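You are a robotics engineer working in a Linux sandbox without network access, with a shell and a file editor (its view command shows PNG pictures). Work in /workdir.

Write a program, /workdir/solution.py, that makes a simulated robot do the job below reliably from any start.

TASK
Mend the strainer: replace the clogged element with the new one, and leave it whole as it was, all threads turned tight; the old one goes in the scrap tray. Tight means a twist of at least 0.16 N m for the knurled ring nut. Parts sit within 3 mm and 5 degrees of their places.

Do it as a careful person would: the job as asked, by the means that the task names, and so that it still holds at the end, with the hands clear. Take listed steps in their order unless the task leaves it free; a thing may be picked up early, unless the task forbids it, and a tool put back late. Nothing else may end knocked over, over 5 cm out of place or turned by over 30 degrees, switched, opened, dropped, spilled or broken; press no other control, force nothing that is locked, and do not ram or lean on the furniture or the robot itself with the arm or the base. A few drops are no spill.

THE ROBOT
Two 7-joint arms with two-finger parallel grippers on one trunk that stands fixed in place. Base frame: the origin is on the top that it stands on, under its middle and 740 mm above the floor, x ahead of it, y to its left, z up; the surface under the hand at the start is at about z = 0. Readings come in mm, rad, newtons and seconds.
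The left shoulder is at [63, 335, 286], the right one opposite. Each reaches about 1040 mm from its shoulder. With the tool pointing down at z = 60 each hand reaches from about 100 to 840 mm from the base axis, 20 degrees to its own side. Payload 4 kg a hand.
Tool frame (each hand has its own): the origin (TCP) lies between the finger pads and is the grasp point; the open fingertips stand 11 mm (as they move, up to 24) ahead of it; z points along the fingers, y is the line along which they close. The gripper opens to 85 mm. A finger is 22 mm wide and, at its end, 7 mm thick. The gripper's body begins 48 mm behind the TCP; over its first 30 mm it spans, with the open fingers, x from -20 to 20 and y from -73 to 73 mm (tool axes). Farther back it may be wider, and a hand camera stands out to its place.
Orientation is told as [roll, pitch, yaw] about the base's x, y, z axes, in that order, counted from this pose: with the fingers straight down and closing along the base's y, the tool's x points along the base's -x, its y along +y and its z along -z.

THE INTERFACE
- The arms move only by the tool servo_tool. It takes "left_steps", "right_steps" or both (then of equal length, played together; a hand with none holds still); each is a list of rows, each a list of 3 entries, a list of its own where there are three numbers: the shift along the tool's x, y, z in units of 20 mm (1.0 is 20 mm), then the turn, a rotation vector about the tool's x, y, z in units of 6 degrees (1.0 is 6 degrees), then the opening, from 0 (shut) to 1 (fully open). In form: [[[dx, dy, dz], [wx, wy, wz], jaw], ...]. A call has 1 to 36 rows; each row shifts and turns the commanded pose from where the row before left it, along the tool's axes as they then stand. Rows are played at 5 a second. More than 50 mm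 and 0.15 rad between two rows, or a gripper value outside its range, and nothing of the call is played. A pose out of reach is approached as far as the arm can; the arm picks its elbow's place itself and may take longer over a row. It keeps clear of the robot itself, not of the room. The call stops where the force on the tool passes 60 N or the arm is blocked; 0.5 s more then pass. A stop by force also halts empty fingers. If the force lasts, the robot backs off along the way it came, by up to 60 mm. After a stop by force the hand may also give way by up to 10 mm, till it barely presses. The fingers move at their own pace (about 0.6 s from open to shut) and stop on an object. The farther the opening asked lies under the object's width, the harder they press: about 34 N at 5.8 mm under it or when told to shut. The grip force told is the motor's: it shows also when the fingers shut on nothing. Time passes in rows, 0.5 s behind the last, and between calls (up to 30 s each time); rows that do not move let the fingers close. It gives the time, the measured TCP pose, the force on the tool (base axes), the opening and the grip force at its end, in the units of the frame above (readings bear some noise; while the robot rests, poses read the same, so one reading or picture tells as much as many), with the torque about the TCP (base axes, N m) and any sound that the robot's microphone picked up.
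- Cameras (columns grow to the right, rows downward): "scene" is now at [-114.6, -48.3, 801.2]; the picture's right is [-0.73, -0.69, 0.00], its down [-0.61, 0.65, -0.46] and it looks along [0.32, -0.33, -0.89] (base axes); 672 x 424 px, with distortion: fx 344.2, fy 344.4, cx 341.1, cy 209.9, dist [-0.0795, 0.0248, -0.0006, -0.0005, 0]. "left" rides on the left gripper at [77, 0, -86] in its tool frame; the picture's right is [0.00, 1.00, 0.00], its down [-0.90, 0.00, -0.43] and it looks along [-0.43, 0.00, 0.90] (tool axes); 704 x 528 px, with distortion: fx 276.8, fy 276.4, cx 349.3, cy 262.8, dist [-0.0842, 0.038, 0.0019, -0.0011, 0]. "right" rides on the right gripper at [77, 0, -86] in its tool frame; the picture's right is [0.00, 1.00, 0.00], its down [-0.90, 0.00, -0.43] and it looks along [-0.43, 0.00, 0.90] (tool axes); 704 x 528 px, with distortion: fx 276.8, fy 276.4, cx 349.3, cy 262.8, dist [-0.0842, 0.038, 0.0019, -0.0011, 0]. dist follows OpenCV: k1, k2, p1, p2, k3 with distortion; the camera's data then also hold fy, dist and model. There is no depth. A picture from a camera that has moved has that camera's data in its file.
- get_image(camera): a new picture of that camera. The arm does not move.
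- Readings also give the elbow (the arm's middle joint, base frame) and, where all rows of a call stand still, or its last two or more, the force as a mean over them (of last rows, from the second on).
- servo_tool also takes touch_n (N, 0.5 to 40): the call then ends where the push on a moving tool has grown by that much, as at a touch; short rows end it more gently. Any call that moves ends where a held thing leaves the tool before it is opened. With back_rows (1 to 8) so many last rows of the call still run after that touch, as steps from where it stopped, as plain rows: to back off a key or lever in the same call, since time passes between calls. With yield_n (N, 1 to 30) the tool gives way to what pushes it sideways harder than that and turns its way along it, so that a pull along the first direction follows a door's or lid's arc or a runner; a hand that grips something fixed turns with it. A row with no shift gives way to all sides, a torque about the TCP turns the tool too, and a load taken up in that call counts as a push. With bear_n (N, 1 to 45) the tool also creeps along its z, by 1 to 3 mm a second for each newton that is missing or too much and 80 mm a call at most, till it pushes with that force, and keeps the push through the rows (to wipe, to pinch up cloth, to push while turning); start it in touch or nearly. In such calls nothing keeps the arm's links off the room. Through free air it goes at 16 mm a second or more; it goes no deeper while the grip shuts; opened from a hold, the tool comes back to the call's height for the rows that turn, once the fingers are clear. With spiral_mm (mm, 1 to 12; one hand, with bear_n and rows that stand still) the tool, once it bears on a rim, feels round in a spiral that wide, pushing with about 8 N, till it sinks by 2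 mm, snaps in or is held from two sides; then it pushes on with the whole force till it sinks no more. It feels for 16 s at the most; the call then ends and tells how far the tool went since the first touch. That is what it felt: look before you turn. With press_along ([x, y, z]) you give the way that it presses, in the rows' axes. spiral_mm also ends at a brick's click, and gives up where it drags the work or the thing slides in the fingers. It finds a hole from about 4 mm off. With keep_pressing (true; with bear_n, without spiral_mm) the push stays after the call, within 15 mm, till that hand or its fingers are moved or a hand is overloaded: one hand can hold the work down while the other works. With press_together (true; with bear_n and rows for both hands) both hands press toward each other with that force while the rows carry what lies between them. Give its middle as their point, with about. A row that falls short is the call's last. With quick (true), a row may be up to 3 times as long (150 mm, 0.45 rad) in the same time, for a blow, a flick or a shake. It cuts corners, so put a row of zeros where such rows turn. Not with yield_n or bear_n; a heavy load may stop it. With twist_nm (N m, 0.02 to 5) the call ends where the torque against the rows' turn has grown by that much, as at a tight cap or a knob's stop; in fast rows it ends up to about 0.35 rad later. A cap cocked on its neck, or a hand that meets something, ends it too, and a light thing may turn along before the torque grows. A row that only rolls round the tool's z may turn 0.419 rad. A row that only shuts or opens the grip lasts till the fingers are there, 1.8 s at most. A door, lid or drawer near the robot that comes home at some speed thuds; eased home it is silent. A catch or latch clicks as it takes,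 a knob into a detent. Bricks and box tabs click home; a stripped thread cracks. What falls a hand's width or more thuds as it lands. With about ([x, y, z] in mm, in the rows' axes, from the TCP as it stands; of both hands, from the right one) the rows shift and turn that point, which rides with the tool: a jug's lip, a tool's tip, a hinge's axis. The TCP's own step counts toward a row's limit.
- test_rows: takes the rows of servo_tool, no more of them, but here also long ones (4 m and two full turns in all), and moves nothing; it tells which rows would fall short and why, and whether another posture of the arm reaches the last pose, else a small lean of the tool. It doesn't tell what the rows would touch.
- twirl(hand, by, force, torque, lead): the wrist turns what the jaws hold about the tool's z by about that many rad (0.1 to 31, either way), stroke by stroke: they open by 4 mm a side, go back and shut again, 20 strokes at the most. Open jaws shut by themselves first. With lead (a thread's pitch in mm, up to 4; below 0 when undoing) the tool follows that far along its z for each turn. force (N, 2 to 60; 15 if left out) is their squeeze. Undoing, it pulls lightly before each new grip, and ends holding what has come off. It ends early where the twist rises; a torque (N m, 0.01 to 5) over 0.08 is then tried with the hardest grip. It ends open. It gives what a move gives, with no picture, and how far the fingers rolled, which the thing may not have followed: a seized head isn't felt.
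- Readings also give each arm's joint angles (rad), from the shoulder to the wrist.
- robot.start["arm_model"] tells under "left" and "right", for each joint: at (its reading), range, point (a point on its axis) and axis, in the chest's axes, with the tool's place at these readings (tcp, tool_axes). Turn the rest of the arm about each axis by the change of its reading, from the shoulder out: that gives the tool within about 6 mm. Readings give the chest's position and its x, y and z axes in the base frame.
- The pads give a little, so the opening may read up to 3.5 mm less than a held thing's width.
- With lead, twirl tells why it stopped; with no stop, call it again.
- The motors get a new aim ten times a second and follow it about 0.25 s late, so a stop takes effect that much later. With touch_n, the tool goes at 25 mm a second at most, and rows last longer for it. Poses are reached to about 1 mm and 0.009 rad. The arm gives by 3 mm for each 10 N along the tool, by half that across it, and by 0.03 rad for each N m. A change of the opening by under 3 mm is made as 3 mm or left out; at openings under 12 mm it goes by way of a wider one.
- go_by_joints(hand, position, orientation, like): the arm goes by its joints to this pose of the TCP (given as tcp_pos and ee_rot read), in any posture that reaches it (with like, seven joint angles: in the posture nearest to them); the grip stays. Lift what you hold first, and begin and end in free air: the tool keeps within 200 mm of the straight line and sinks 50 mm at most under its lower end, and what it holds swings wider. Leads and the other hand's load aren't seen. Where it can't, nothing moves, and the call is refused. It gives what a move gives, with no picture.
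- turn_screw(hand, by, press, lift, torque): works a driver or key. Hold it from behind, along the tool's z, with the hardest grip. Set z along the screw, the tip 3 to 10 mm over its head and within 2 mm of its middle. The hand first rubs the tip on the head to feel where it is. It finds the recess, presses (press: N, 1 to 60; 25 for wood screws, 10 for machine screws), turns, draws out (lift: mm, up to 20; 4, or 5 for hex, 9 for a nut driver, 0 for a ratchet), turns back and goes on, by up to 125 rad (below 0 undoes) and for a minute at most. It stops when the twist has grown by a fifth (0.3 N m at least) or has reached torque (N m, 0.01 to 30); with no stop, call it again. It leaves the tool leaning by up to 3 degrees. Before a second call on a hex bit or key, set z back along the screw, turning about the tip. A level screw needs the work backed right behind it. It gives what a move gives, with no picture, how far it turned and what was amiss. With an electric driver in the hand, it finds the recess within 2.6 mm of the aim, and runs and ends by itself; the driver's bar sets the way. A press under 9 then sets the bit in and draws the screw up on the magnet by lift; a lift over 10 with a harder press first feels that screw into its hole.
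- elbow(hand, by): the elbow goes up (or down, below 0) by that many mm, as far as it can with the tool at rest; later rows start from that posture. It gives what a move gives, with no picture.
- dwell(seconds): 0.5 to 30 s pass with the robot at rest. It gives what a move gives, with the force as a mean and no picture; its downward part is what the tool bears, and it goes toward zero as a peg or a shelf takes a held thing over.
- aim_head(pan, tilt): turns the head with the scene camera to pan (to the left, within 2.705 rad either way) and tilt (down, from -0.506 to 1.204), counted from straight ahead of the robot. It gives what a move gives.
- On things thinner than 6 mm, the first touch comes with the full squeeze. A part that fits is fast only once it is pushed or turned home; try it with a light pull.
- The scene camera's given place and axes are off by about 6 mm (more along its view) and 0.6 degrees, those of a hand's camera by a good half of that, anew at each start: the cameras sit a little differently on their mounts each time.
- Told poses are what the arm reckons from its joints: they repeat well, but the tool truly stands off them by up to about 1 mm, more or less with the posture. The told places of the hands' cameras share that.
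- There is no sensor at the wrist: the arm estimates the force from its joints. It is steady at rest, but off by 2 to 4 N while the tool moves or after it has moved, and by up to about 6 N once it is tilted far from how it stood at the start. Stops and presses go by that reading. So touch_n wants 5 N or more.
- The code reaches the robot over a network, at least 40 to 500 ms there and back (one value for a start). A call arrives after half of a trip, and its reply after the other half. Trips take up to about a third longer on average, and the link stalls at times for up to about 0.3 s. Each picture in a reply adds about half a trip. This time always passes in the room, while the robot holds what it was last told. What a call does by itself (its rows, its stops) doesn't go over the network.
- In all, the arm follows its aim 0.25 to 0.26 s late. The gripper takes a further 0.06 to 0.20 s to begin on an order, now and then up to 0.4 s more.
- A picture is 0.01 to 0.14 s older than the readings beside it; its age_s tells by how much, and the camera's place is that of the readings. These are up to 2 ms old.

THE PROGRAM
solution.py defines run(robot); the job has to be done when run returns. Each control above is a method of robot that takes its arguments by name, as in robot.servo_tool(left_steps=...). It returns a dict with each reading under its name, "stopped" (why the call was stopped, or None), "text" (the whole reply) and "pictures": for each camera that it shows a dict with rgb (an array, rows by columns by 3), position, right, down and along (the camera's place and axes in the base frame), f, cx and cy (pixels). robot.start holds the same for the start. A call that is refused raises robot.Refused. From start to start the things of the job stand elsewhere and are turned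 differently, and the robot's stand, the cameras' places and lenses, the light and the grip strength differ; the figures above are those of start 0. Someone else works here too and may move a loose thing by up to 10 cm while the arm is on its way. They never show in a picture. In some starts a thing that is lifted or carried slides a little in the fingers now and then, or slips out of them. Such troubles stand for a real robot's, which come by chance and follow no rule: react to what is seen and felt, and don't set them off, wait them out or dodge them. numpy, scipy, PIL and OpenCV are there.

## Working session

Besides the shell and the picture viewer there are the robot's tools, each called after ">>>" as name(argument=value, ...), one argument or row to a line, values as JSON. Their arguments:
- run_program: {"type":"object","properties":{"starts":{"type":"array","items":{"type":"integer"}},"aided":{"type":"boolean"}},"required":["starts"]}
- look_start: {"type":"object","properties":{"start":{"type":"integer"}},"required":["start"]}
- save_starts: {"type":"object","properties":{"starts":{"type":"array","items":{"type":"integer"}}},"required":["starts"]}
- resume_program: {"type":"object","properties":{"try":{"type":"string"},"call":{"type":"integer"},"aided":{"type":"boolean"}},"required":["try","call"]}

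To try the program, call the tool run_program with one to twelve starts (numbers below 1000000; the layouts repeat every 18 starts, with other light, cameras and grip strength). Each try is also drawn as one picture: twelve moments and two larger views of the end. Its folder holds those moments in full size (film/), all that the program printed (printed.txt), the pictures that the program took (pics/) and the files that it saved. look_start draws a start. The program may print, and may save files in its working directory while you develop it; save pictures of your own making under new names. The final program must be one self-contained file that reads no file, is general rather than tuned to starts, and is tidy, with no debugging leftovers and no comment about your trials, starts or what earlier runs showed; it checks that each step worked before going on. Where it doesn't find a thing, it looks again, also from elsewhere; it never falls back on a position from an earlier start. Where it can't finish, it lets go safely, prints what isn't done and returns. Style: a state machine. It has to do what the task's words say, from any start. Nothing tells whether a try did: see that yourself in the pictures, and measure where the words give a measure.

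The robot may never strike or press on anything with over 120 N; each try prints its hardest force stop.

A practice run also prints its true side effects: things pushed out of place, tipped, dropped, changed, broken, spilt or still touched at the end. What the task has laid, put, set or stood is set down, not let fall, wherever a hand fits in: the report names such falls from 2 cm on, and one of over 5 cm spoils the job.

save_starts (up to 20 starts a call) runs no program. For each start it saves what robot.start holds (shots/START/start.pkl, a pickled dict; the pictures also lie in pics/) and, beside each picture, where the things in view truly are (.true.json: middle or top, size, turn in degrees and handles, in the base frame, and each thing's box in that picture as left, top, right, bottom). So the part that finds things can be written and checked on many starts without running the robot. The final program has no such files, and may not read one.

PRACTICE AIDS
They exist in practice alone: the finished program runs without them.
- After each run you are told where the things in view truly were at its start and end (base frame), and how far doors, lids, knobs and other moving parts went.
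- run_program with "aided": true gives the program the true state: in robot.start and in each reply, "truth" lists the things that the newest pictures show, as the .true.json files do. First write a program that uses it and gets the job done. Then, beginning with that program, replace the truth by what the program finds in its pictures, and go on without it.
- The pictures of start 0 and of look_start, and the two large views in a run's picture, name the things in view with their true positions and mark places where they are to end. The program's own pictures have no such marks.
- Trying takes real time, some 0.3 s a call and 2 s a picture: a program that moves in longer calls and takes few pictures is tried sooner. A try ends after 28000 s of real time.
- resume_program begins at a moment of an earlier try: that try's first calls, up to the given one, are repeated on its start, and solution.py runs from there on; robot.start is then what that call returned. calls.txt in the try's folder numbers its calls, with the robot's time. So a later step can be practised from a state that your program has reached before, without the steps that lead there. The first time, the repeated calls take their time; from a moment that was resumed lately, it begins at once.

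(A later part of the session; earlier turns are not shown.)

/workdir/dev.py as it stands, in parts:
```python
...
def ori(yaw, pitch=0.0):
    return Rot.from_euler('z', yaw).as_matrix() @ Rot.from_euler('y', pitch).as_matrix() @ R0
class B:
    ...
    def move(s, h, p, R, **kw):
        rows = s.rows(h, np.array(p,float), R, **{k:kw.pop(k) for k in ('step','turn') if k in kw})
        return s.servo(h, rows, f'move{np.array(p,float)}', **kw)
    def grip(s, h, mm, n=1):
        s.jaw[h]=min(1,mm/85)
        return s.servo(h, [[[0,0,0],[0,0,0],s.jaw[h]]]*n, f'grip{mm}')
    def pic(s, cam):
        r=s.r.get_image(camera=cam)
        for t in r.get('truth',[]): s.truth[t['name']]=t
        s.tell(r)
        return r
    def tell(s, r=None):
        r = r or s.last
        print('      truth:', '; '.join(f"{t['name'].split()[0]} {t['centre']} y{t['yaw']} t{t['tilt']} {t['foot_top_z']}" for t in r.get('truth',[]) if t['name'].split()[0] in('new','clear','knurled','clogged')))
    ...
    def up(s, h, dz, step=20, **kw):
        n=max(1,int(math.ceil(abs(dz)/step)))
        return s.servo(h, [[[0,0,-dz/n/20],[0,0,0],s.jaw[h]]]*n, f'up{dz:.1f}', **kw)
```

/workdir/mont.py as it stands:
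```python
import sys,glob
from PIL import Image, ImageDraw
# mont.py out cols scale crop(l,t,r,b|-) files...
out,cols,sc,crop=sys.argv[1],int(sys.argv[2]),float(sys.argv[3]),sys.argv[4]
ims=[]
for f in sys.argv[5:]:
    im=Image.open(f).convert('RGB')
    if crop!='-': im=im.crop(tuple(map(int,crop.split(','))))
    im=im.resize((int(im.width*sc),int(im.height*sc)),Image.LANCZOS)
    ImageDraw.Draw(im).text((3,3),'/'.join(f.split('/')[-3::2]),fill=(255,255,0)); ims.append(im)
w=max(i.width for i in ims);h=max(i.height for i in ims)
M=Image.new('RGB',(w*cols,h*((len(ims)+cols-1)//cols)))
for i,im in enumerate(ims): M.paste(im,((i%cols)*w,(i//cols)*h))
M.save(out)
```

```bash
cd /workdir; sed -E 's/ q \[[^]]*\]//; s/new \[[^;]*; //' runs/006_start0/printed.txt | cut -c1-190 | awk '/truth/{if($0==p)next;p=$0}1'; ls runs/006_start0/pics/*.png | wc -l; python3 mont.py my/a.png 4 1.0 170,90,530,440 $(ls runs/006_start0/pics/*left.png | tail -21 | head -12);  python3 mont.py my/b.png 3 1.3 170,90,530,440 $(ls runs/006_start0/pics/*left.png | tail -9)
```

```text
[215.7] move[ 290. -215.  170.] left [290.0, -214.9, 170.0] [0.0, 0.002, -0.002] F [-0.2, 0.0, 0.6] T [0.08, 0.04, -0.18] w 57.8 g 33.9  
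[217.2] move[ 290. -215.   40.] left [290.4, -215.1, 39.8] [-0.002, -0.003, 0.003] F [1.1, -2.4, -0.9] T [0.64, 0.27, -0.17] w 57.8 g 34.2  
      truth: clear [168.0, -186.0, 89.0] y-45.0 t0 [57.0, 121.0]; knurled [290.0, -215.0, 19.0] y-5.0 t0 [12.0, 27.0]; clogged [168.0, -185.0, 90.0] y-45.0 t0 [63.0, 117.0]
[219.1] move[ 290. -215.   15.] left [289.8, -215.8, 27.9] [0.0, -0.003, 0.002] F [0.1, 0.0, 2.2] T [0.29, 0.17, -0.1] w 57.8 g 33.7 stopped in row 6 (left hand): the force on the tool chang
      truth: clear [168.0, -186.0, 89.0] y-45.0 t0 [57.0, 121.0]; knurled [289.0, -216.0, 8.0] y-5.0 t0 [0.0, 15.0]; clogged [168.0, -185.0, 90.0] y-45.0 t0 [63.0, 117.0]
[220.2] grip75 left [289.8, -215.8, 27.8] [0.0, -0.003, 0.002] F [0.1, 0.2, 2.1] T [0.29, 0.21, -0.1] w 74.9 g 0.1  
      truth: clear [168.0, -186.0, 89.0] y-45.0 t0 [57.0, 121.0]; knurled [289.0, -216.0, 8.0] y-6.0 t0 [0.0, 15.0]; clogged [168.0, -185.0, 90.0] y-45.0 t0 [63.0, 117.0]
[221.4] move[ 290. -215.  100.] left [290.1, -214.1, 100.1] [0.004, 0.002, 0.002] F [1.1, 0.1, 0.1] T [0.15, 0.45, -0.14] w 74.9 g 0.1  
[222.6] move[ 290. -215.  170.] left [289.9, -214.3, 170.5] [0.0, 0.0, 0.0] F [0.9, -0.4, 0.5] T [0.19, 0.1, -0.25] w 74.9 g 0.1  
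[224.1] move[ 168.2 -185.3  170. ] left [168.1, -185.9, 170.4] [-0.002, -0.002, 0.002] F [0.2, -1.4, 0.7] T [0.47, 0.05, -0.3] w 74.9 g 0.2  
[224.9] move[ 168.2 -185.3  170. ] left [168.8, -185.2, 169.6] [0.0, 0.002, 0.0] F [0.0, -2.1, 0.9] T [0.52, 0.02, -0.22] w 74.9 g 0.0  
[226.1] move[ 168.2 -185.3  110. ] left [168.2, -185.7, 109.9] [0.0, 0.002, 0.002] F [-0.2, -0.4, 2.1] T [0.17, 0.1, -0.16] w 75.2 g 0.0  
[226.9] move[ 168.2 -185.3  110. ] left [168.0, -185.4, 109.9] [0.0, 0.002, -0.007] F [0.2, -0.3, 1.3] T [0.14, 0.1, -0.16] w 74.9 g 0.0  
[228.7] grip0 left [167.9, -185.4, 109.9] [0.0, 0.002, -0.007] F [0.2, -0.3, 1.4] T [0.15, 0.11, -0.15] w 43.9 g 33.3  
      truth: clear [168.0, -185.0, 89.0] y-45.0 t0 [57.0, 121.0]; knurled [289.0, -216.0, 8.0] y-6.0 t0 [0.0, 15.0]; clogged [168.0, -185.0, 90.0] y-45.0 t0 [63.0, 117.0]
[230.4] up5.0 left [167.4, -185.2, 114.4] [0.0, 0.002, -0.009] F [0.6, -0.2, 0.5] T [0.22, 0.27, -0.21] w 43.9 g 33.6  
      truth: clear [168.0, -185.0, 93.0] y-45.0 t0 [61.0, 125.0]; knurled [289.0, -216.0, 8.0] y-6.0 t0 [0.0, 15.0]; clogged [168.0, -185.0, 90.0] y-45.0 t0 [63.0, 117.0]
[232.1] up10.0 left [168.0, -185.3, 124.7] [0.0, 0.002, -0.007] F [-0.2, -0.8, 1.7] T [0.26, 0.1, -0.27] w 43.9 g 33.8  
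      truth: clear [168.0, -185.0, 104.0] y-45.0 t0 [72.0, 136.0]; knurled [289.0, -216.0, 8.0] y-6.0 t0 [0.0, 15.0]; clogged [168.0, -185.0, 90.0] y-45.0 t0 [63.0, 117.0]
[234.1] up65.0 left [167.7, -184.7, 189.8] [0.0, 0.002, -0.007] F [1.1, -1.4, 1.1] T [0.29, 0.3, -0.41] w 43.9 g 33.6  
      truth: clear [168.0, -185.0, 169.0] y-45.0 t0 [137.0, 201.0]; knurled [289.0, -216.0, 8.0] y-6.0 t0 [0.0, 15.0]; clogged [168.0, -185.0, 90.0] y-45.0 t0 [63.0, 117.0]
[235.8] move[250. -70. 190.] left [249.7, -70.1, 190.4] [0.002, -0.003, 0.0] F [0.7, -1.7, -0.5] T [0.38, -0.03, -0.26] w 43.9 g 33.6  
      truth: clear [250.0, -70.0, 169.0] y-45.0 t0 [137.0, 202.0]; knurled [289.0, -216.0, 8.0] y-6.0 t0 [0.0, 15.0]; clogged [168.0, -185.0, 90.0] y-45.0 t0 [63.0, 117.0]
[237.3] move[250. -70.  70.] left [250.9, -70.4, 70.0] [-0.005, -0.004, 0.0] F [-0.6, -1.1, 0.1] T [0.34, 0.11, -0.04] w 43.9 g 33.8  
      truth: clear [251.0, -71.0, 49.0] y-45.0 t0 [17.0, 81.0]; knurled [289.0, -216.0, 8.0] y-6.0 t0 [0.0, 15.0]; clogged [168.0, -185.0, 90.0] y-45.0 t0 [63.0, 117.0]
[239.6] move[250. -70.  40.] left [250.0, -71.0, 53.1] [0.002, 0.001, 0.0] F [0.8, -1.4, 1.6] T [0.33, 0.2, 0.0] w 43.9 g 33.8 stopped in row 9 (left hand): the force on the tool changed by 
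      truth: clear [250.0, -71.0, 32.0] y-45.0 t0 [0.0, 64.0]; knurled [289.0, -216.0, 8.0] y-6.0 t0 [0.0, 15.0]; clogged [168.0, -185.0, 90.0] y-45.0 t0 [63.0, 117.0]
[240.6] grip70 left [250.0, -71.0, 53.1] [0.002, 0.001, 0.0] F [0.7, -1.6, 1.2] T [0.29, 0.18, 0.02] w 70.0 g 0.1  
[241.6] move[250. -70. 120.] left [249.4, -69.2, 120.1] [0.0, 0.001, 0.0] F [0.0, -0.3, 1.0] T [0.0, -0.01, -0.17] w 70.0 g 0.0  
[242.8] move[250. -70. 180.] left [249.9, -70.0, 180.4] [0.0, 0.001, 0.0] F [1.4, -1.4, 0.4] T [0.32, 0.32, -0.22] w 70.0 g 0.1  
[244.5] move[ 168.2 -185.3  170. ] left [168.4, -186.6, 169.8] [0.003, 0.0, 0.0] F [1.5, -1.4, 0.8] T [0.44, 0.25, -0.11] w 70.0 g 0.1  
[245.3] move[ 168.2 -185.3  170. ] left [168.8, -184.5, 169.4] [-0.006, -0.004, 0.0] F [1.3, -3.1, -0.1] T [0.58, 0.25, -0.09] w 70.0 g 0.1  
[246.4] move[ 168.2 -185.3  110. ] left [168.0, -185.3, 109.5] [0.0, 0.002, 0.0] F [-0.2, -0.8, 2.3] T [0.44, 0.15, -0.11] w 70.0 g 0.0  
[247.2] move[ 168.2 -185.3  110. ] left [168.1, -185.4, 111.3] [-0.002, 0.002, 0.0] F [-0.4, -0.8, 0.7] T [0.4, 0.09, -0.18] w 70.0 g 0.0  
[249.1] grip0 left [168.1, -185.4, 111.2] [-0.002, 0.002, 0.0] F [-0.5, -0.8, 0.8] T [0.42, 0.09, -0.17] w 30.0 g 33.9  
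[250.4] up3.0 left [168.2, -185.0, 113.5] [-0.002, 0.002, 0.0] F [-0.2, -0.5, 0.6] T [0.28, 0.12, -0.18] w 30.0 g 33.4  
      truth: clear [250.0, -71.0, 32.0] y-45.0 t0 [0.0, 64.0]; knurled [289.0, -216.0, 8.0] y-6.0 t0 [0.0, 15.0]; clogged [168.0, -185.0, 93.0] y-45.0 t0 [65.0, 120.0]
[251.6] up3.0 left [168.5, -185.0, 116.6] [-0.002, 0.002, 0.0] F [0.1, -0.2, 0.8] T [0.22, 0.16, -0.18] w 30.0 g 33.4  
      truth: clear [250.0, -71.0, 32.0] y-45.0 t0 [0.0, 64.0]; knurled [289.0, -216.0, 8.0] y-6.0 t0 [0.0, 15.0]; clogged [169.0, -185.0, 96.0] y-45.0 t0 [69.0, 123.0]
[252.8] up3.0 left [168.6, -184.7, 119.5] [-0.002, 0.002, 0.0] F [0.5, -1.0, 0.7] T [0.52, 0.29, -0.08] w 30.0 g 34.2  
      truth: clear [250.0, -71.0, 32.0] y-45.0 t0 [0.0, 64.0]; knurled [289.0, -216.0, 8.0] y-6.0 t0 [0.0, 15.0]; clogged [169.0, -185.0, 98.0] y-45.0 t0 [71.0, 125.0]
[254.0] up3.0 left [168.3, -184.9, 122.5] [-0.002, 0.002, 0.0] F [-0.5, -1.2, -0.8] T [0.58, 0.0, -0.16] w 30.0 g 33.4  
      truth: clear [250.0, -71.0, 32.0] y-45.0 t0 [0.0, 64.0]; knurled [289.0, -216.0, 8.0] y-6.0 t0 [0.0, 15.0]; clogged [168.0, -185.0, 102.0] y-45.0 t0 [75.0, 129.0]
[255.2] up3.0 left [168.2, -185.1, 125.9] [-0.002, 0.002, 0.0] F [0.1, -1.9, -0.4] T [0.43, 0.07, -0.21] w 30.0 g 33.1  
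      truth: clear [250.0, -71.0, 32.0] y-45.0 t0 [0.0, 64.0]; knurled [289.0, -216.0, 8.0] y-6.0 t0 [0.0, 15.0]; clogged [169.0, -185.0, 105.0] y-45.0 t0 [78.0, 132.0]
[256.4] up3.0 left [168.5, -185.1, 129.2] [-0.002, 0.002, 0.0] F [-0.6, -1.3, 0.0] T [0.22, 0.02, -0.17] w 30.0 g 33.6  
      truth: clear [250.0, -71.0, 32.0] y-45.0 t0 [0.0, 64.0]; knurled [289.0, -216.0, 8.0] y-6.0 t0 [0.0, 15.0]; clogged [169.0, -185.0, 108.0] y-45.0 t0 [81.0, 135.0]
[258.2] up55.0 left [168.4, -184.6, 184.6] [-0.002, 0.002, 0.0] F [1.0, -0.7, 1.0] T [0.31, 0.09, -0.09] w 30.0 g 33.3  
      truth: clear [250.0, -71.0, 32.0] y-45.0 t0 [0.0, 64.0]; knurled [289.0, -216.0, 8.0] y-6.0 t0 [0.0, 15.0]; clogged [168.0, -184.0, 163.0] y-45.0 t0 [136.0, 190.0]
[259.3] move[ 218.2 -185.3  180. ] left [218.5, -185.9, 178.7] [0.002, 0.0, -0.001] F [-0.1, -3.2, 0.6] T [0.41, 0.28, -0.17] w 30.0 g 34.0  
      truth: clear [250.0, -71.0, 32.0] y-45.0 t0 [0.0, 64.0]; knurled [289.0, -216.0, 8.0] y-6.0 t0 [0.0, 15.0]; clogged [219.0, -186.0, 158.0] y-45.0 t0 [131.0, 185.0]
[261.5] move[ 330. -320.  180.] left [329.1, -319.8, 180.8] [0.0, -0.002, -0.002] F [-0.6, -0.6, 1.3] T [0.17, -0.07, -0.14] w 30.0 g 33.4  
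      truth: clear [250.0, -71.0, 32.0] y-45.0 t0 [0.0, 64.0]; knurled [289.0, -216.0, 8.0] y-6.0 t0 [0.0, 15.0]; clogged [330.0, -319.0, 160.0] y-45.0 t0 [133.0, 187.0]
[263.1] move[ 330. -320.   65.] left [330.5, -318.9, 64.6] [0.002, -0.002, -0.002] F [0.5, -1.0, 0.6] T [0.47, 0.06, -0.22] w 30.0 g 33.7  
      truth: clear [250.0, -71.0, 32.0] y-45.0 t0 [0.0, 64.0]; knurled [289.0, -216.0, 8.0] y-6.0 t0 [0.0, 15.0]; clogged [331.0, -319.0, 44.0] y-45.0 t0 [17.0, 71.0]
[265.4] move[ 330. -320.   35.] left [330.2, -320.2, 48.2] [0.002, -0.002, 0.007] F [0.7, -0.6, 1.2] T [0.17, 0.25, -0.03] w 30.0 g 34.1 stopped in row 8 (left hand): the force on the tool c
      truth: clear [250.0, -71.0, 32.0] y-45.0 t0 [0.0, 64.0]; knurled [289.0, -216.0, 8.0] y-6.0 t0 [0.0, 15.0]; clogged [331.0, -320.0, 27.0] y-45.0 t0 [0.0, 54.0]
[266.6] grip70 left [330.3, -320.1, 48.0] [0.002, -0.002, 0.007] F [0.8, -0.8, 0.8] T [0.19, 0.27, -0.04] w 69.6 g 0.0  
[267.8] move[ 330. -320.  120.] left [330.2, -320.0, 120.4] [-0.003, 0.005, -0.002] F [0.6, -0.8, 0.9] T [0.37, -0.03, -0.24] w 69.6 g 0.1  
[269.0] move[ 330. -320.  180.] left [329.8, -319.3, 179.9] [0.002, -0.002, -0.002] F [2.0, -1.2, 1.2] T [0.41, 0.24, -0.05] w 69.6 g 0.1  
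[271.6] move[ 168.2 -185.3  170. ] left [167.5, -186.4, 170.2] [-0.002, -0.002, 0.005] F [-0.6, -1.2, 0.8] T [0.35, -0.1, 0.06] w 69.6 g 0.1  
[272.7] move[ 168.2 -185.3  110. ] left [168.5, -185.3, 109.4] [0.002, 0.0, -0.005] F [0.9, -1.6, 1.0] T [0.46, 0.13, 0.04] w 69.6 g 0.1  
[273.9] move[ 208.2 -185.3  110. ] left [208.1, -184.8, 109.9] [-0.004, 0.007, 0.005] F [0.4, -1.2, 0.9] T [0.25, 0.04, -0.08] w 69.6 g 0.0  
[275.2] move[ 168.2 -185.3  200. ] left [167.7, -185.7, 200.5] [0.003, -0.001, -0.004] F [-0.1, -1.4, 2.1] T [0.47, 0.1, -0.07] w 69.6 g 0.1  
21
```

View /workdir/my/a.png

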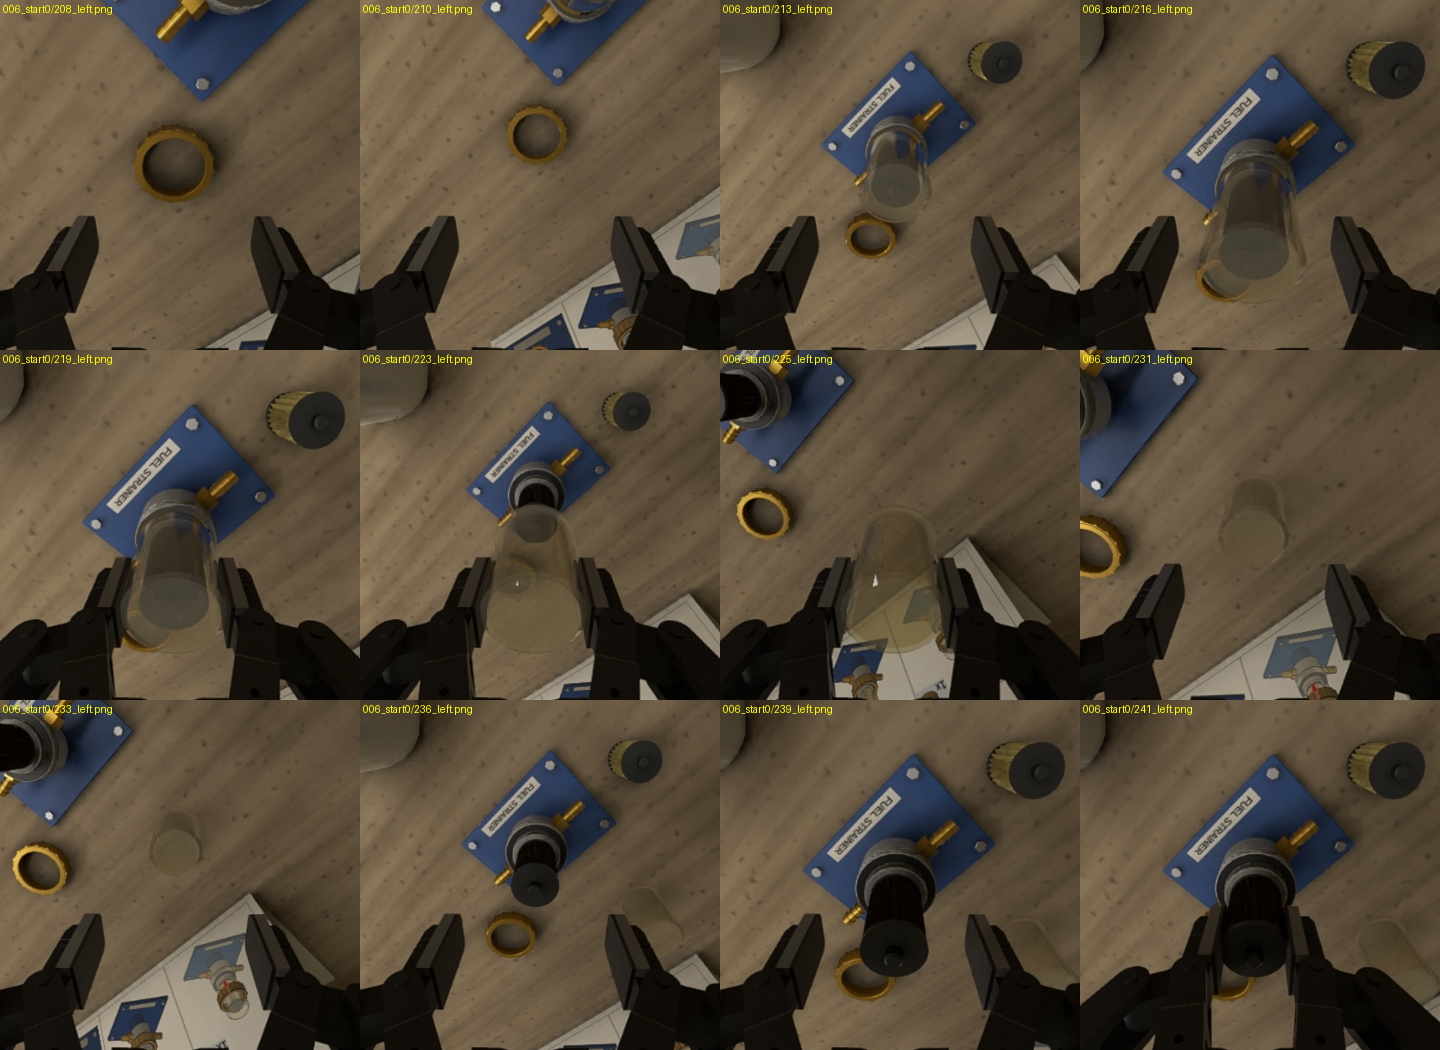

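View /workdir/my/b.png

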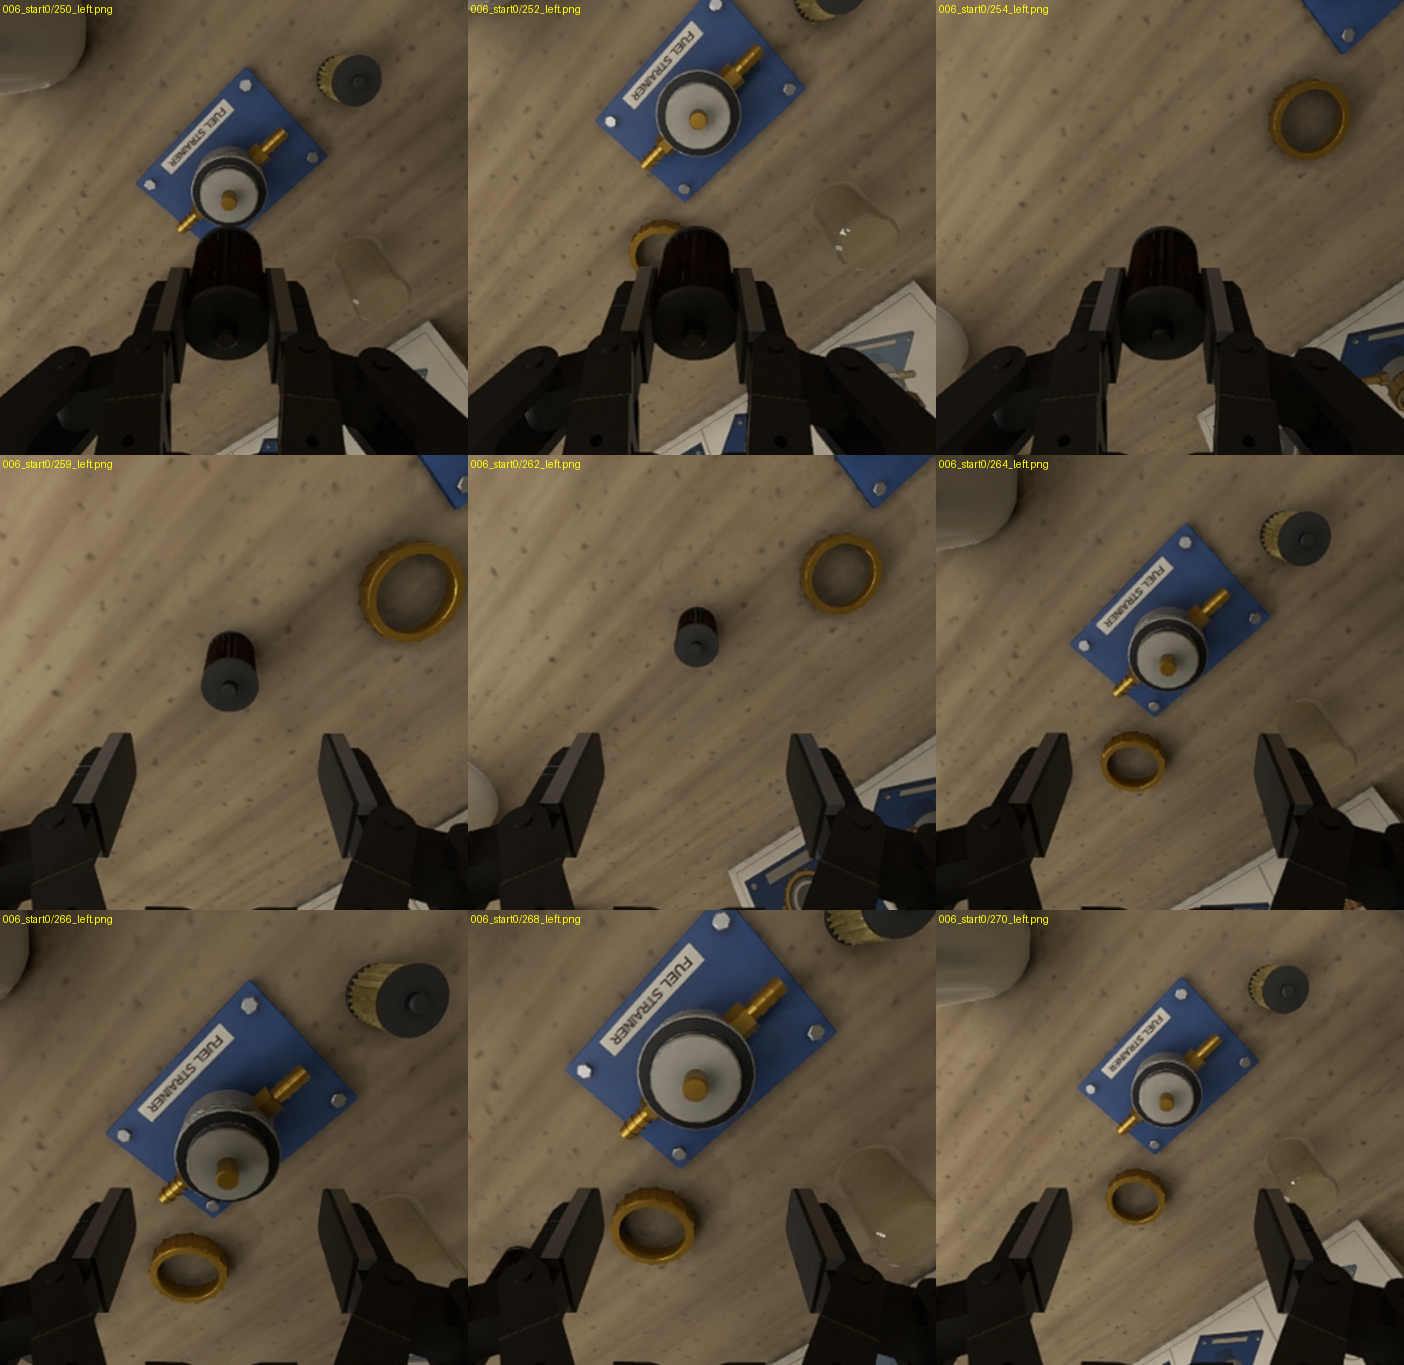

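```bash
cd /workdir; cat > solution.py <<'EOF'
import sys; sys.path.insert(0,'/workdir')
from dev import *
def run(robot):
    b = B(robot); h='left'
    c=np.array([168.2,-185.3]); Y=ori(0.0)
    P1=np.array([290,-215]); P2=np.array([250,-70]); P3=np.array([330,-320])
    b.up(h,-4,step=1); b.tell()
    b.grip(h,72); b.tell()
    b.move(h,[*c,110],Y); b.move(h,[*c,110],Y); b.pic(h)
    b.grip(h,0); b.pic(h)
    b.up(h,5,step=1); b.tell()
    b.up(h,10,step=2); b.tell()
    b.up(h,65,step=10); b.pic(h)
    b.move(h,[*P1,190],Y); b.pic(h)
    b.move(h,[*P1,75],Y); b.tell()
    b.move(h,[*P1,40],Y,step=3,touch_n=5); b.tell()
    b.grip(h,70); b.tell()
    b.move(h,[*P1,120],Y); b.pic(h)
    b.move(h,[*P1,180],Y); b.pic(h)
    b.move(h,[*c,170],Y); b.move(h,[*c,170],Y); b.pic(h)
    b.move(h,[*c,110],Y); b.move(h,[*c,110],Y)
    b.grip(h,0)
    b.up(h,20,step=4); b.tell()
    b.up(h,55,step=10)
    b.move(h,[*P3,180],Y)
    b.move(h,[*P3,65],Y); b.tell()
    b.move(h,[*P3,35],Y,step=3,touch_n=5); b.tell()
    b.grip(h,70); b.tell()
    b.move(h,[*P3,160],Y)
    e=np.array([99,-108])
    b.move(h,[*e,160],Y); b.pic(h)
    b.move(h,[*e,48],Y); b.move(h,[*e,48],Y); b.pic(h)
    b.grip(h,0); b.tell()
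    b.move(h,[*e,150],Y); b.pic(h)
    b.move(h,[*c,150],Y); b.pic(h)
    for off in [(2.5,0),(0,1.5),(0,0)]:
        b.move(h,[*(c+off),135],Y); b.move(h,[*(c+off),135],Y); b.pic(h)
        b.move(h,[*(c+off),100],Y,step=2,touch_n=6); b.pic(h)
    b.grip(h,60); b.tell()
    b.move(h,[*c,170],Y); b.pic(h)
EOF
```

```text
(no output)
```

>>> resume_program(
  try="runs/005_start0",
  call=162,
  aided=true,
)

```text
start 0: the program ran to its end; ended at 273 s after 61 calls; force stops 0; side effects: none; picture: runs/007_start0/film.png
truly, at the start (base frame, mm): new element middle [99.0, -108.0, 27.0], turned -149.0 degrees; clear strainer dome middle [168.0, -185.0, 89.0], turned -45.0 degrees; knurled ring nut middle [168.0, -185.0, 57.0], turned -45.0 degrees; clogged element middle [168.0, -185.0, 90.0], turned -45.0 degrees; scrap top [771.0, -465.0, 4.0], turned 50.0 degrees; strainer leaflet middle [536.0, -70.0, 133.0], turned -45.0 degrees; shop paper roll middle [508.0, -581.0, 115.0], turned 49.0 degrees
truly, at the end (base frame, mm): new element middle [168.0, -185.0, 90.0], turned -146.0 degrees; clear strainer dome middle [289.0, -215.0, 32.0], turned -45.0 degrees; knurled ring nut middle [290.0, -214.0, 8.0], turned 35.0 degrees; clogged element middle [330.0, -320.0, 27.0], turned -33.0 degrees; scrap top [771.0, -465.0, 4.0], turned 50.0 degrees; shop paper roll middle [508.0, -581.0, 115.0], turned 49.0 degrees; strainer leaflet middle [536.0, -70.0, 133.0], turned -45.0 degrees
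rce on the tool changed by as much as was asked; the commanded pose now lies on the row's line, as far along as the tool got"]
      truth: new [168.0, -185.0, 90.0] y-146.0 t0 [63.0, 117.0]; clear [289.0, -215.0, 32.0] y-45.0 t0 [0.0, 64.0]; knurled [290.0, -214.0, 8.0] y35.0 t0 [0.0, 15.0]; clogged [330.0, -320.0, 27.0] y-33.0 t0 [0.0, 54.0]
[267.3] move[ 168.2 -185.3  135. ] left [168.6, -183.4, 135.3] [0.001, 0.003, -0.005] F [2.1, -0.8, 1.3] T [0.17, 0.31, -0.04] w 29.0 g 33.6 q [1.529, 0.677, 0.29, 1.482, -0.216, 1.016, 1.962]  
[268.1] move[ 168.2 -185.3  135. ] left [168.2, -185.9, 135.0] [0.002, 0.004, -0.007] F [0.4, 0.2, 1.4] T [0.07, 0.11, -0.08] w 29.0 g 34.0 q [1.531, 0.682, 0.288, 1.473, -0.215, 1.019, 1.958]  
      truth: new [168.0, -186.0, 110.0] y-147.0 t0 [83.0, 138.0]; clear [289.0, -215.0, 32.0] y-45.0 t0 [0.0, 64.0]; knurled [290.0, -214.0, 8.0] y35.0 t0 [0.0, 15.0]; clogged [330.0, -320.0, 27.0] y-33.0 t0 [0.0, 54.0]
[270.5] move[ 168.2 -185.3  100. ] left [168.4, -186.0, 124.6] [0.002, -0.003, 0.002] F [-0.2, -0.2, 2.0] T [0.04, 0.02, 0.02] w 29.0 g 33.5 q [1.532, 0.696, 0.284, 1.487, -0.211, 0.991, 1.946] stopped in row 8 (left hand): the force on the tool changed by as much as was asked; the commanded pose now lies on the row's line, as far along as the tool got ["stopped in row 8 (left hand): the force on the tool changed by as much as was asked; the commanded pose now lies on the row's line, as far along as the tool got"]
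      truth: new [168.0, -186.0, 100.0] y-147.0 t0 [73.0, 127.0]; clear [289.0, -215.0, 32.0] y-45.0 t0 [0.0, 64.0]; knurled [290.0, -214.0, 8.0] y35.0 t0 [0.0, 15.0]; clogged [330.0, -320.0, 27.0] y-33.0 t0 [0.0, 54.0]
[271.9] grip60 left [168.4, -185.9, 124.5] [0.002, -0.003, 0.002] F [-0.2, -0.5, 1.2] T [0.02, 0.01, 0.03] w 60.4 g 0.0 q [1.532, 0.695, 0.284, 1.487, -0.211, 0.99, 1.948]  
      truth: new [168.0, -185.0, 90.0] y-146.0 t0 [63.0, 117.0]; clear [289.0, -215.0, 32.0] y-45.0 t0 [0.0, 64.0]; knurled [290.0, -214.0, 8.0] y35.0 t0 [0.0, 15.0]; clogged [330.0, -320.0, 27.0] y-33.0 t0 [0.0, 54.0]
[272.9] move[ 168.2 -185.3  170. ] left [168.4, -185.3, 170.3] [0.0, -0.003, 0.002] F [1.4, -0.7, -0.2] T [0.25, 0.24, -0.17] w 60.4 g 0.1 q [1.529, 0.635, 0.281, 1.431, -0.182, 1.1, 1.923]  
      truth: new [168.0, -185.0, 90.0] y-146.0 t0 [63.0, 117.0]; clear [289.0, -215.0, 32.0] y-45.0 t0 [0.0, 64.0]; knurled [290.0, -214.0, 8.0] y35.0 t0 [0.0, 15.0]; clogged [330.0, -320.0, 27.0] y-33.0 t0 [0.0, 54.0]
```

```bash
cd /workdir; cat > pl.sh <<'EOF'
#!/bin/bash
sed -E 's/ q \[[^]]*\]//; s/: the force on the tool changed.*//; s/\.0([],; ])/\1/g; s/ T \[([^,]*), ([^,]*), ([^]]*)\]/ Tz \3/' $1/printed.txt | cut -c1-${2:-210} | awk '/truth/{if($0==p)next;p=$0}1'
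EOF
./pl.sh runs/007_start0 | (head -28; echo ...; tail -32); python3 mont.py my/a.png 4 1.0 170,90,530,440 $(ls runs/007_start0/pics/*left.png | tail -18 | head -16)
```

```text
[209.5] up-4 left [168.4, -185.4, 86.2] [-0.004, 0.003, 0.703] F [1.4, -0.2, 1.9] Tz -0.11 w 57.8 g 33.9  
      truth: new [99, -108, 27] y-149 t0 [0, 54]; clear [168, -186, 89] y-45 t0 [57, 121]; knurled [168, -186, 66] y35 t1 [58, 74]; clogged [168, -185, 90] y-45 t0 [63, 117]
[210.7] grip72 left [168.4, -185.4, 86.2] [-0.004, 0.003, 0.703] F [1.4, -0.8, 1.3] Tz -0.14 w 71.9 g 0.1  
      truth: new [99, -108, 27] y-149 t0 [0, 54]; clear [168, -186, 89] y-45 t0 [57, 121]; knurled [168, -186, 66] y35 t0 [58, 73]; clogged [168, -185, 90] y-45 t0 [63, 117]
[212.5] move[ 168.2 -185.3  110. ] left [168.4, -185.5, 110.6] [-0.005, -0.002, -0.002] F [1.4, -1.1, -0.2] Tz -0.26 w 71.9 g 0  
[213.3] move[ 168.2 -185.3  110. ] left [168.6, -185.4, 109.1] [0.009, -0.001, 0] F [1.7, -1.5, 0.4] Tz -0.22 w 71.9 g 0.1  
[215.2] grip0 left [168.3, -185, 109.2] [0.007, -0.001, 0] F [1.4, -1.5, 0.4] Tz -0.16 w 43.9 g 33.6  
      truth: new [99, -108, 27] y-149 t0 [0, 54]; clear [168, -185, 89] y-45 t0 [57, 121]; knurled [168, -185, 66] y35 t0 [58, 73]; clogged [168, -185, 90] y-45 t0 [63, 117]
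[216.9] up5 left [168.2, -185, 115.4] [0.007, -0.003, 0] F [1, -1.2, -0.5] Tz -0.13 w 43.9 g 33.3  
      truth: new [99, -108, 27] y-149 t0 [0, 54]; clear [168, -185, 95] y-45 t0 [63, 127]; knurled [168, -185, 66] y35 t0 [58, 73]; clogged [168, -185, 90] y-45 t0 [63, 117]
[218.5] up10 left [168.1, -185.7, 124.1] [0.007, -0.003, 0] F [1.1, -0.8, -0.7] Tz -0.37 w 43.9 g 33.8  
      truth: new [99, -108, 27] y-149 t0 [0, 54]; clear [168, -185, 104] y-45 t0 [72, 136]; knurled [168, -186, 72] y35 t0 [64, 79]; clogged [168, -185, 90] y-45 t0 [63, 117]
[220.5] up65 left [168.2, -185.4, 190.5] [0.007, -0.003, 0] F [0.2, -1.7, -1.5] Tz -0.14 w 43.9 g 33.2  
      truth: new [99, -108, 27] y-149 t0 [0, 54]; clear [168, -185, 170] y-45 t0 [138, 202]; knurled [168, -185, 138] y35 t0 [130, 145]; clogged [168, -185, 90] y-45 t0 [63, 117]
[222.1] move[ 290. -215.  190.] left [290.4, -215.2, 188.1] [-0.002, 0.002, 0.002] F [0.3, -1.7, -0.5] Tz -0.13 w 43.9 g 33.8  
      truth: new [99, -108, 27] y-149 t0 [0, 54]; clear [290, -215, 169] y-45 t1 [137, 201]; knurled [290, -216, 136] y35 t1 [129, 144]; clogged [168, -185, 90] y-45 t0 [63, 117]
[223.7] move[ 290. -215.   75.] left [289.2, -214.8, 76.4] [-0.005, 0, 0.002] F [-0.6, -0.8, 0.7] Tz -0.31 w 43.9 g 33.6  
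      truth: new [99, -108, 27] y-149 t0 [0, 54]; clear [289, -215, 56] y-45 t1 [24, 89]; knurled [289, -215, 24] y35 t1 [16, 32]; clogged [168, -185, 90] y-45 t0 [63, 117]
[226.4] move[ 290. -215.   40.] left [289.7, -214.4, 52.2] [-0.002, 0.002, 0.002] F [0.5, -0.8, 1.4] Tz -0.11 w 43.9 g 33.7 stopped in row 11 (left hand)
      truth: new [99, -108, 27] y-149 t0 [0, 54]; clear [289, -214, 32] y-45 t1 [0, 65]; knurled [290, -214, 8] y35 t0 [0, 15]; clogged [168, -185, 90] y-45 t0 [63, 117]
[227.6] grip70 left [289.8, -214.4, 52.1] [-0.002, 0.002, 0.002] F [0.6, -1.1, 1.1] Tz -0.11 w 70 g 0  
      truth: new [99, -108, 27] y-149 t0 [0, 54]; clear [289, -215, 32] y-45 t0 [0, 64]; knurled [290, -214, 8] y35 t0 [0, 15]; clogged [168, -185, 90] y-45 t0 [63, 117]
[228.8] move[ 290. -215.  120.] left [290.4, -215.9, 120.7] [0.007, 0, -0.005] F [-0.2, -1.4, 0.6] Tz 0.05 w 70 g 0.1  
[230] move[ 290. -215.  180.] left [289.4, -214.3, 179.4] [0.002, -0.004, 0.005] F [1.3, -0.6, 0.2] Tz -0.06 w 70 g 0.1  
[231.5] move[ 168.2 -185.3  170. ] left [167.8, -184.4, 169.7] [-0.002, -0.002, 0.002] F [0, -0.6, 1] Tz -0.2 w 70 g 0.1  
[232.3] move[ 168.2 -185.3  170. ] left [169, -186.4, 171.2] [-0.005, 0.003, -0.005] F [-0.2, 0.3, 0.2] Tz -0.2 w 70 g 0.2  
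[233.4] move[ 168.2 -185.3  110. ] left [167.9, -184.6, 109.3] [0.002, 0.003, 0.003] F [-0.6, -1.1, 1.9] Tz -0.22 w 70 g 0  
[234.3] move[ 168.2 -185.3  110. ] left [168.8, -185.3, 110.1] [0.002, 0.004, -0.005] F [1.4, -1.3, 0.8] Tz -0.2 w 70 g 0  
...
 32] y-45 t0 [0, 64]; knurled [290, -214, 8] y35 t0 [0, 15]; clogged [330, -320, 27] y-33 t0 [0, 54]
[270.5] move[ 168.2 -185.3  100. ] left [168.4, -186, 124.6] [0.002, -0.003, 0.002] F [-0.2, -0.2, 2] Tz 0.02 w 29 g 33.5 stopped in row 8 (left hand)
      truth: new [168, -186, 100] y-147 t0 [73, 127]; clear [289, -215, 32] y-45 t0 [0, 64]; knurled [290, -214, 8] y35 t0 [0, 15]; clogged [330, -320, 27] y-33 t0 [0, 54]
[271.9] grip60 left [168.4, -185.9, 124.5] [0.002, -0.003, 0.002] F [-0.2, -0.5, 1.2] Tz 0.03 w 60.4 g 0  
      truth: new [168, -185, 90] y-146 t0 [63, 117]; clear [289, -215, 32] y-45 t0 [0, 64]; knurled [290, -214, 8] y35 t0 [0, 15]; clogged [330, -320, 27] y-33 t0 [0, 54]
[272.9] move[ 168.2 -185.3  170. ] left [168.4, -185.3, 170.3] [0, -0.003, 0.002] F [1.4, -0.7, -0.2] Tz -0.17 w 60.4 g 0.1  
```

View /workdir/my/a.png

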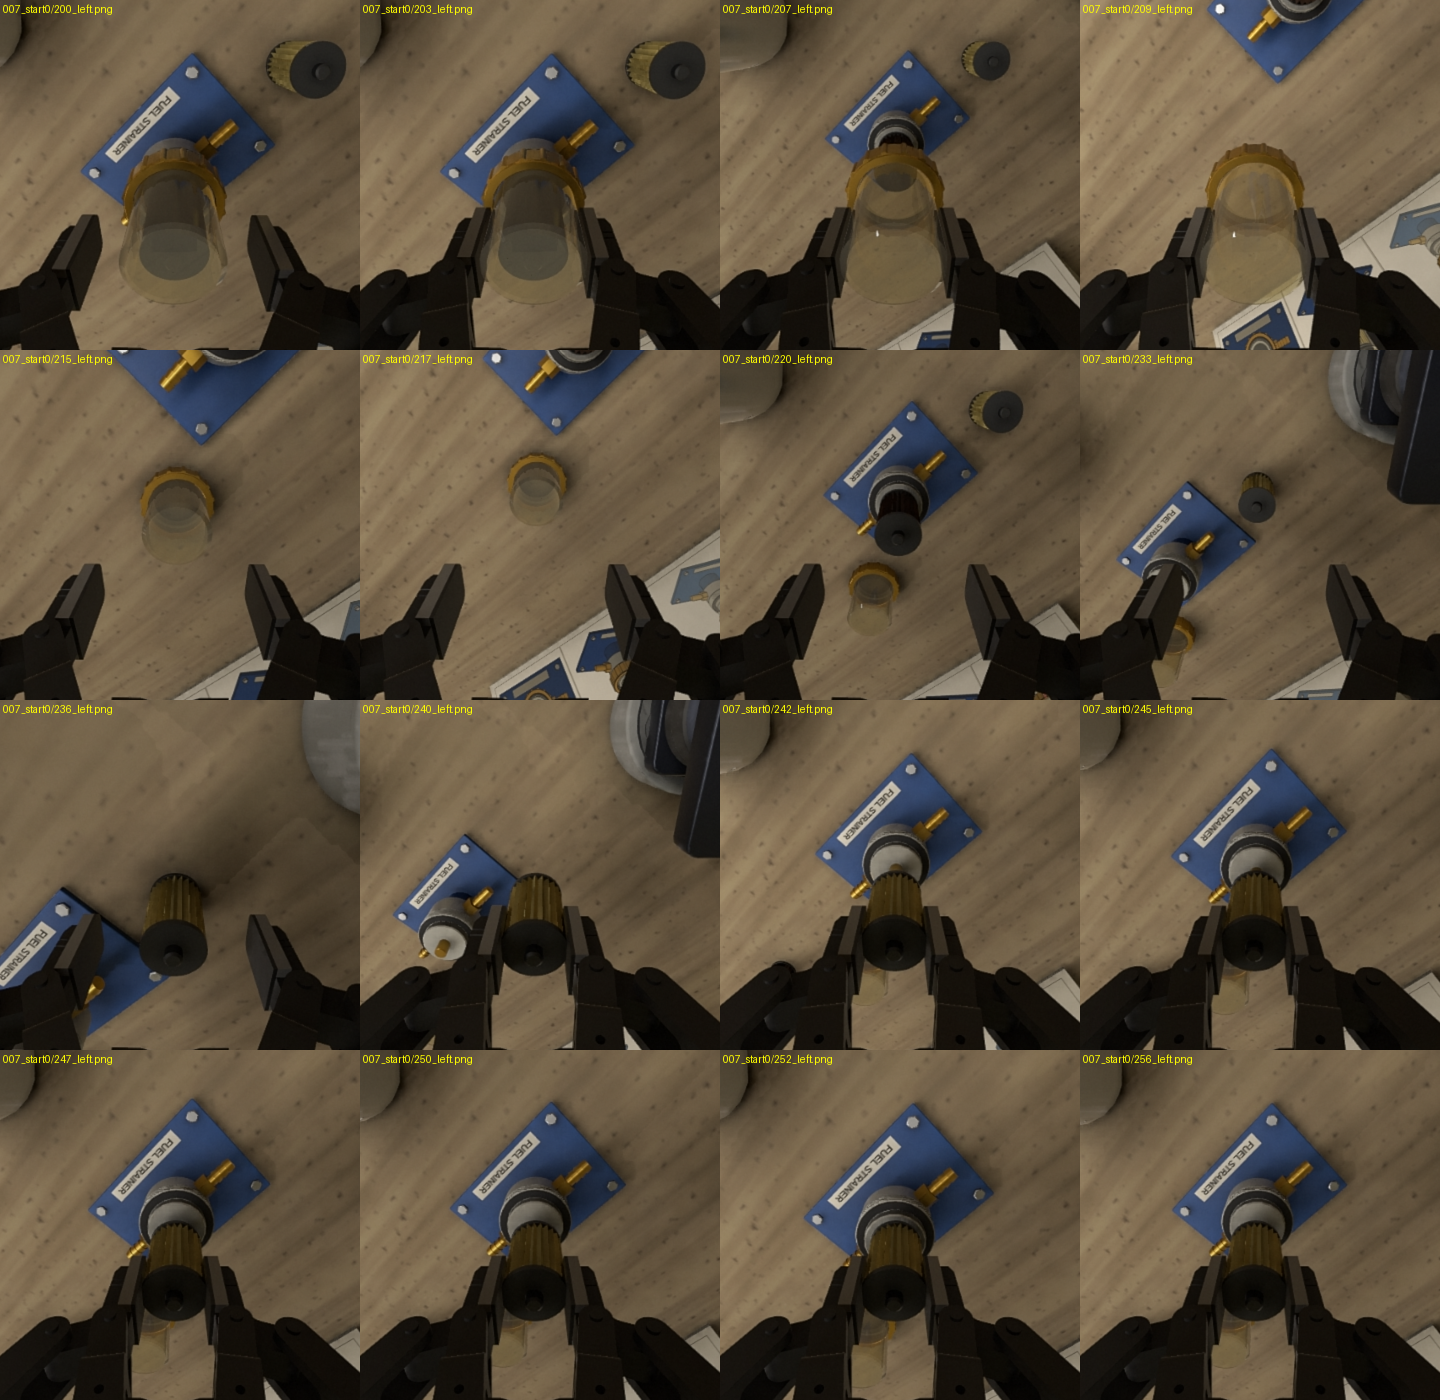

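```bash
cd /workdir; ./pl.sh runs/007_start0 | tail -26 | sed -E 's/; clear.*//'; tail -3 runs/007_start0/calls.txt
```

```text
[250.3] move[  99. -108.  160.] left [98.3, -107.9, 160] [0.002, 0.002, 0.004] F [0.8, -0.3, 1] Tz -0.17 w 71 g 0  
[251.9] move[  99. -108.   48.] left [99.6, -108.6, 47.4] [0.002, 0, 0.004] F [-0.6, -1.2, 1.4] Tz 0.03 w 71 g 0  
[252.7] move[  99. -108.   48.] left [98.5, -107.5, 48.6] [-0.005, -0.005, -0.005] F [0.7, -1.6, 1.6] Tz -0.02 w 71 g 0.1  
[254.2] grip0 left [98.6, -107.7, 48.8] [-0.005, -0.005, -0.005] F [0.6, -1.7, 1.7] Tz -0.01 w 29.7 g 33.8  
[255.6] move[  99. -108.  150.] left [99.1, -108.4, 150.6] [0.004, 0, -0.005] F [0.3, -1.3, 0.6] Tz -0.09 w 29.7 g 33.1  
      truth: new [99, -108, 129] y-149 t1 [102, 156]
[256.9] move[ 168.2 -185.3  150. ] left [168.2, -184.7, 148.2] [-0.002, 0.008, 0.004] F [0.7, -1.7, 0.8] Tz -0.02 w 29 g 33.6  
      truth: new [168, -185, 124] y-146 t0 [97, 151]
[258] move[ 170.7 -185.3  135. ] left [171.2, -185.8, 135.7] [0.002, -0.001, 0.004] F [0, -0.5, 1] Tz 0.02 w 29 g 33.9  
[258.8] move[ 170.7 -185.3  135. ] left [170.7, -185.6, 135.8] [0.002, -0.002, -0.005] F [1.9, -1.7, 0.5] Tz 0.06 w 29 g 33.6  
      truth: new [171, -185, 111] y-147 t0 [84, 138]
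[261] move[ 170.7 -185.3  100. ] left [171, -186, 126.6] [0.002, -0.002, -0.005] F [1.4, -1.6, 2.1] Tz 0.24 w 29 g 34.7 stopped in row 7 (left hand)
      truth: new [171, -186, 102] y-147 t0 [75, 129]
[261.9] move[ 168.2 -183.8  135. ] left [167.7, -182.3, 135.2] [-0.005, 0.004, 0.003] F [1.6, -1.5, 0] Tz -0.17 w 29 g 34.2  
[262.7] move[ 168.2 -183.8  135. ] left [168.5, -184.8, 134.3] [0.002, -0.004, 0.004] F [0.5, -1.2, 1.8] Tz -0.04 w 29 g 33.6  
      truth: new [169, -185, 110] y-146 t0 [83, 137]
[266.4] move[ 168.2 -183.8  100. ] left [168.2, -184.6, 114.5] [-0.005, -0.002, 0.004] F [-0.3, -2.1, 1.8] Tz 0.05 w 29 g 34.1 stopped in row 14 (left hand)
      truth: new [168, -185, 90] y-146 t0 [63, 117]
[267.3] move[ 168.2 -185.3  135. ] left [168.6, -183.4, 135.3] [0.001, 0.003, -0.005] F [2.1, -0.8, 1.3] Tz -0.04 w 29 g 33.6  
[268.1] move[ 168.2 -185.3  135. ] left [168.2, -185.9, 135] [0.002, 0.004, -0.007] F [0.4, 0.2, 1.4] Tz -0.08 w 29 g 34  
      truth: new [168, -186, 110] y-147 t0 [83, 138]
[270.5] move[ 168.2 -185.3  100. ] left [168.4, -186, 124.6] [0.002, -0.003, 0.002] F [-0.2, -0.2, 2] Tz 0.02 w 29 g 33.5 stopped in row 8 (left hand)
      truth: new [168, -186, 100] y-147 t0 [73, 127]
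[271.9] grip60 left [168.4, -185.9, 124.5] [0.002, -0.003, 0.002] F [-0.2, -0.5, 1.2] Tz 0.03 w 60.4 g 0  
      truth: new [168, -185, 90] y-146 t0 [63, 117]
[272.9] move[ 168.2 -185.3  170. ] left [168.4, -185.3, 170.3] [0, -0.003, 0.002] F [1.4, -0.7, -0.2] Tz -0.17 w 60.4 g 0.1  
221 271.9 s servo_tool
222 272.9 s servo_tool
223 272.9 s get_image
```

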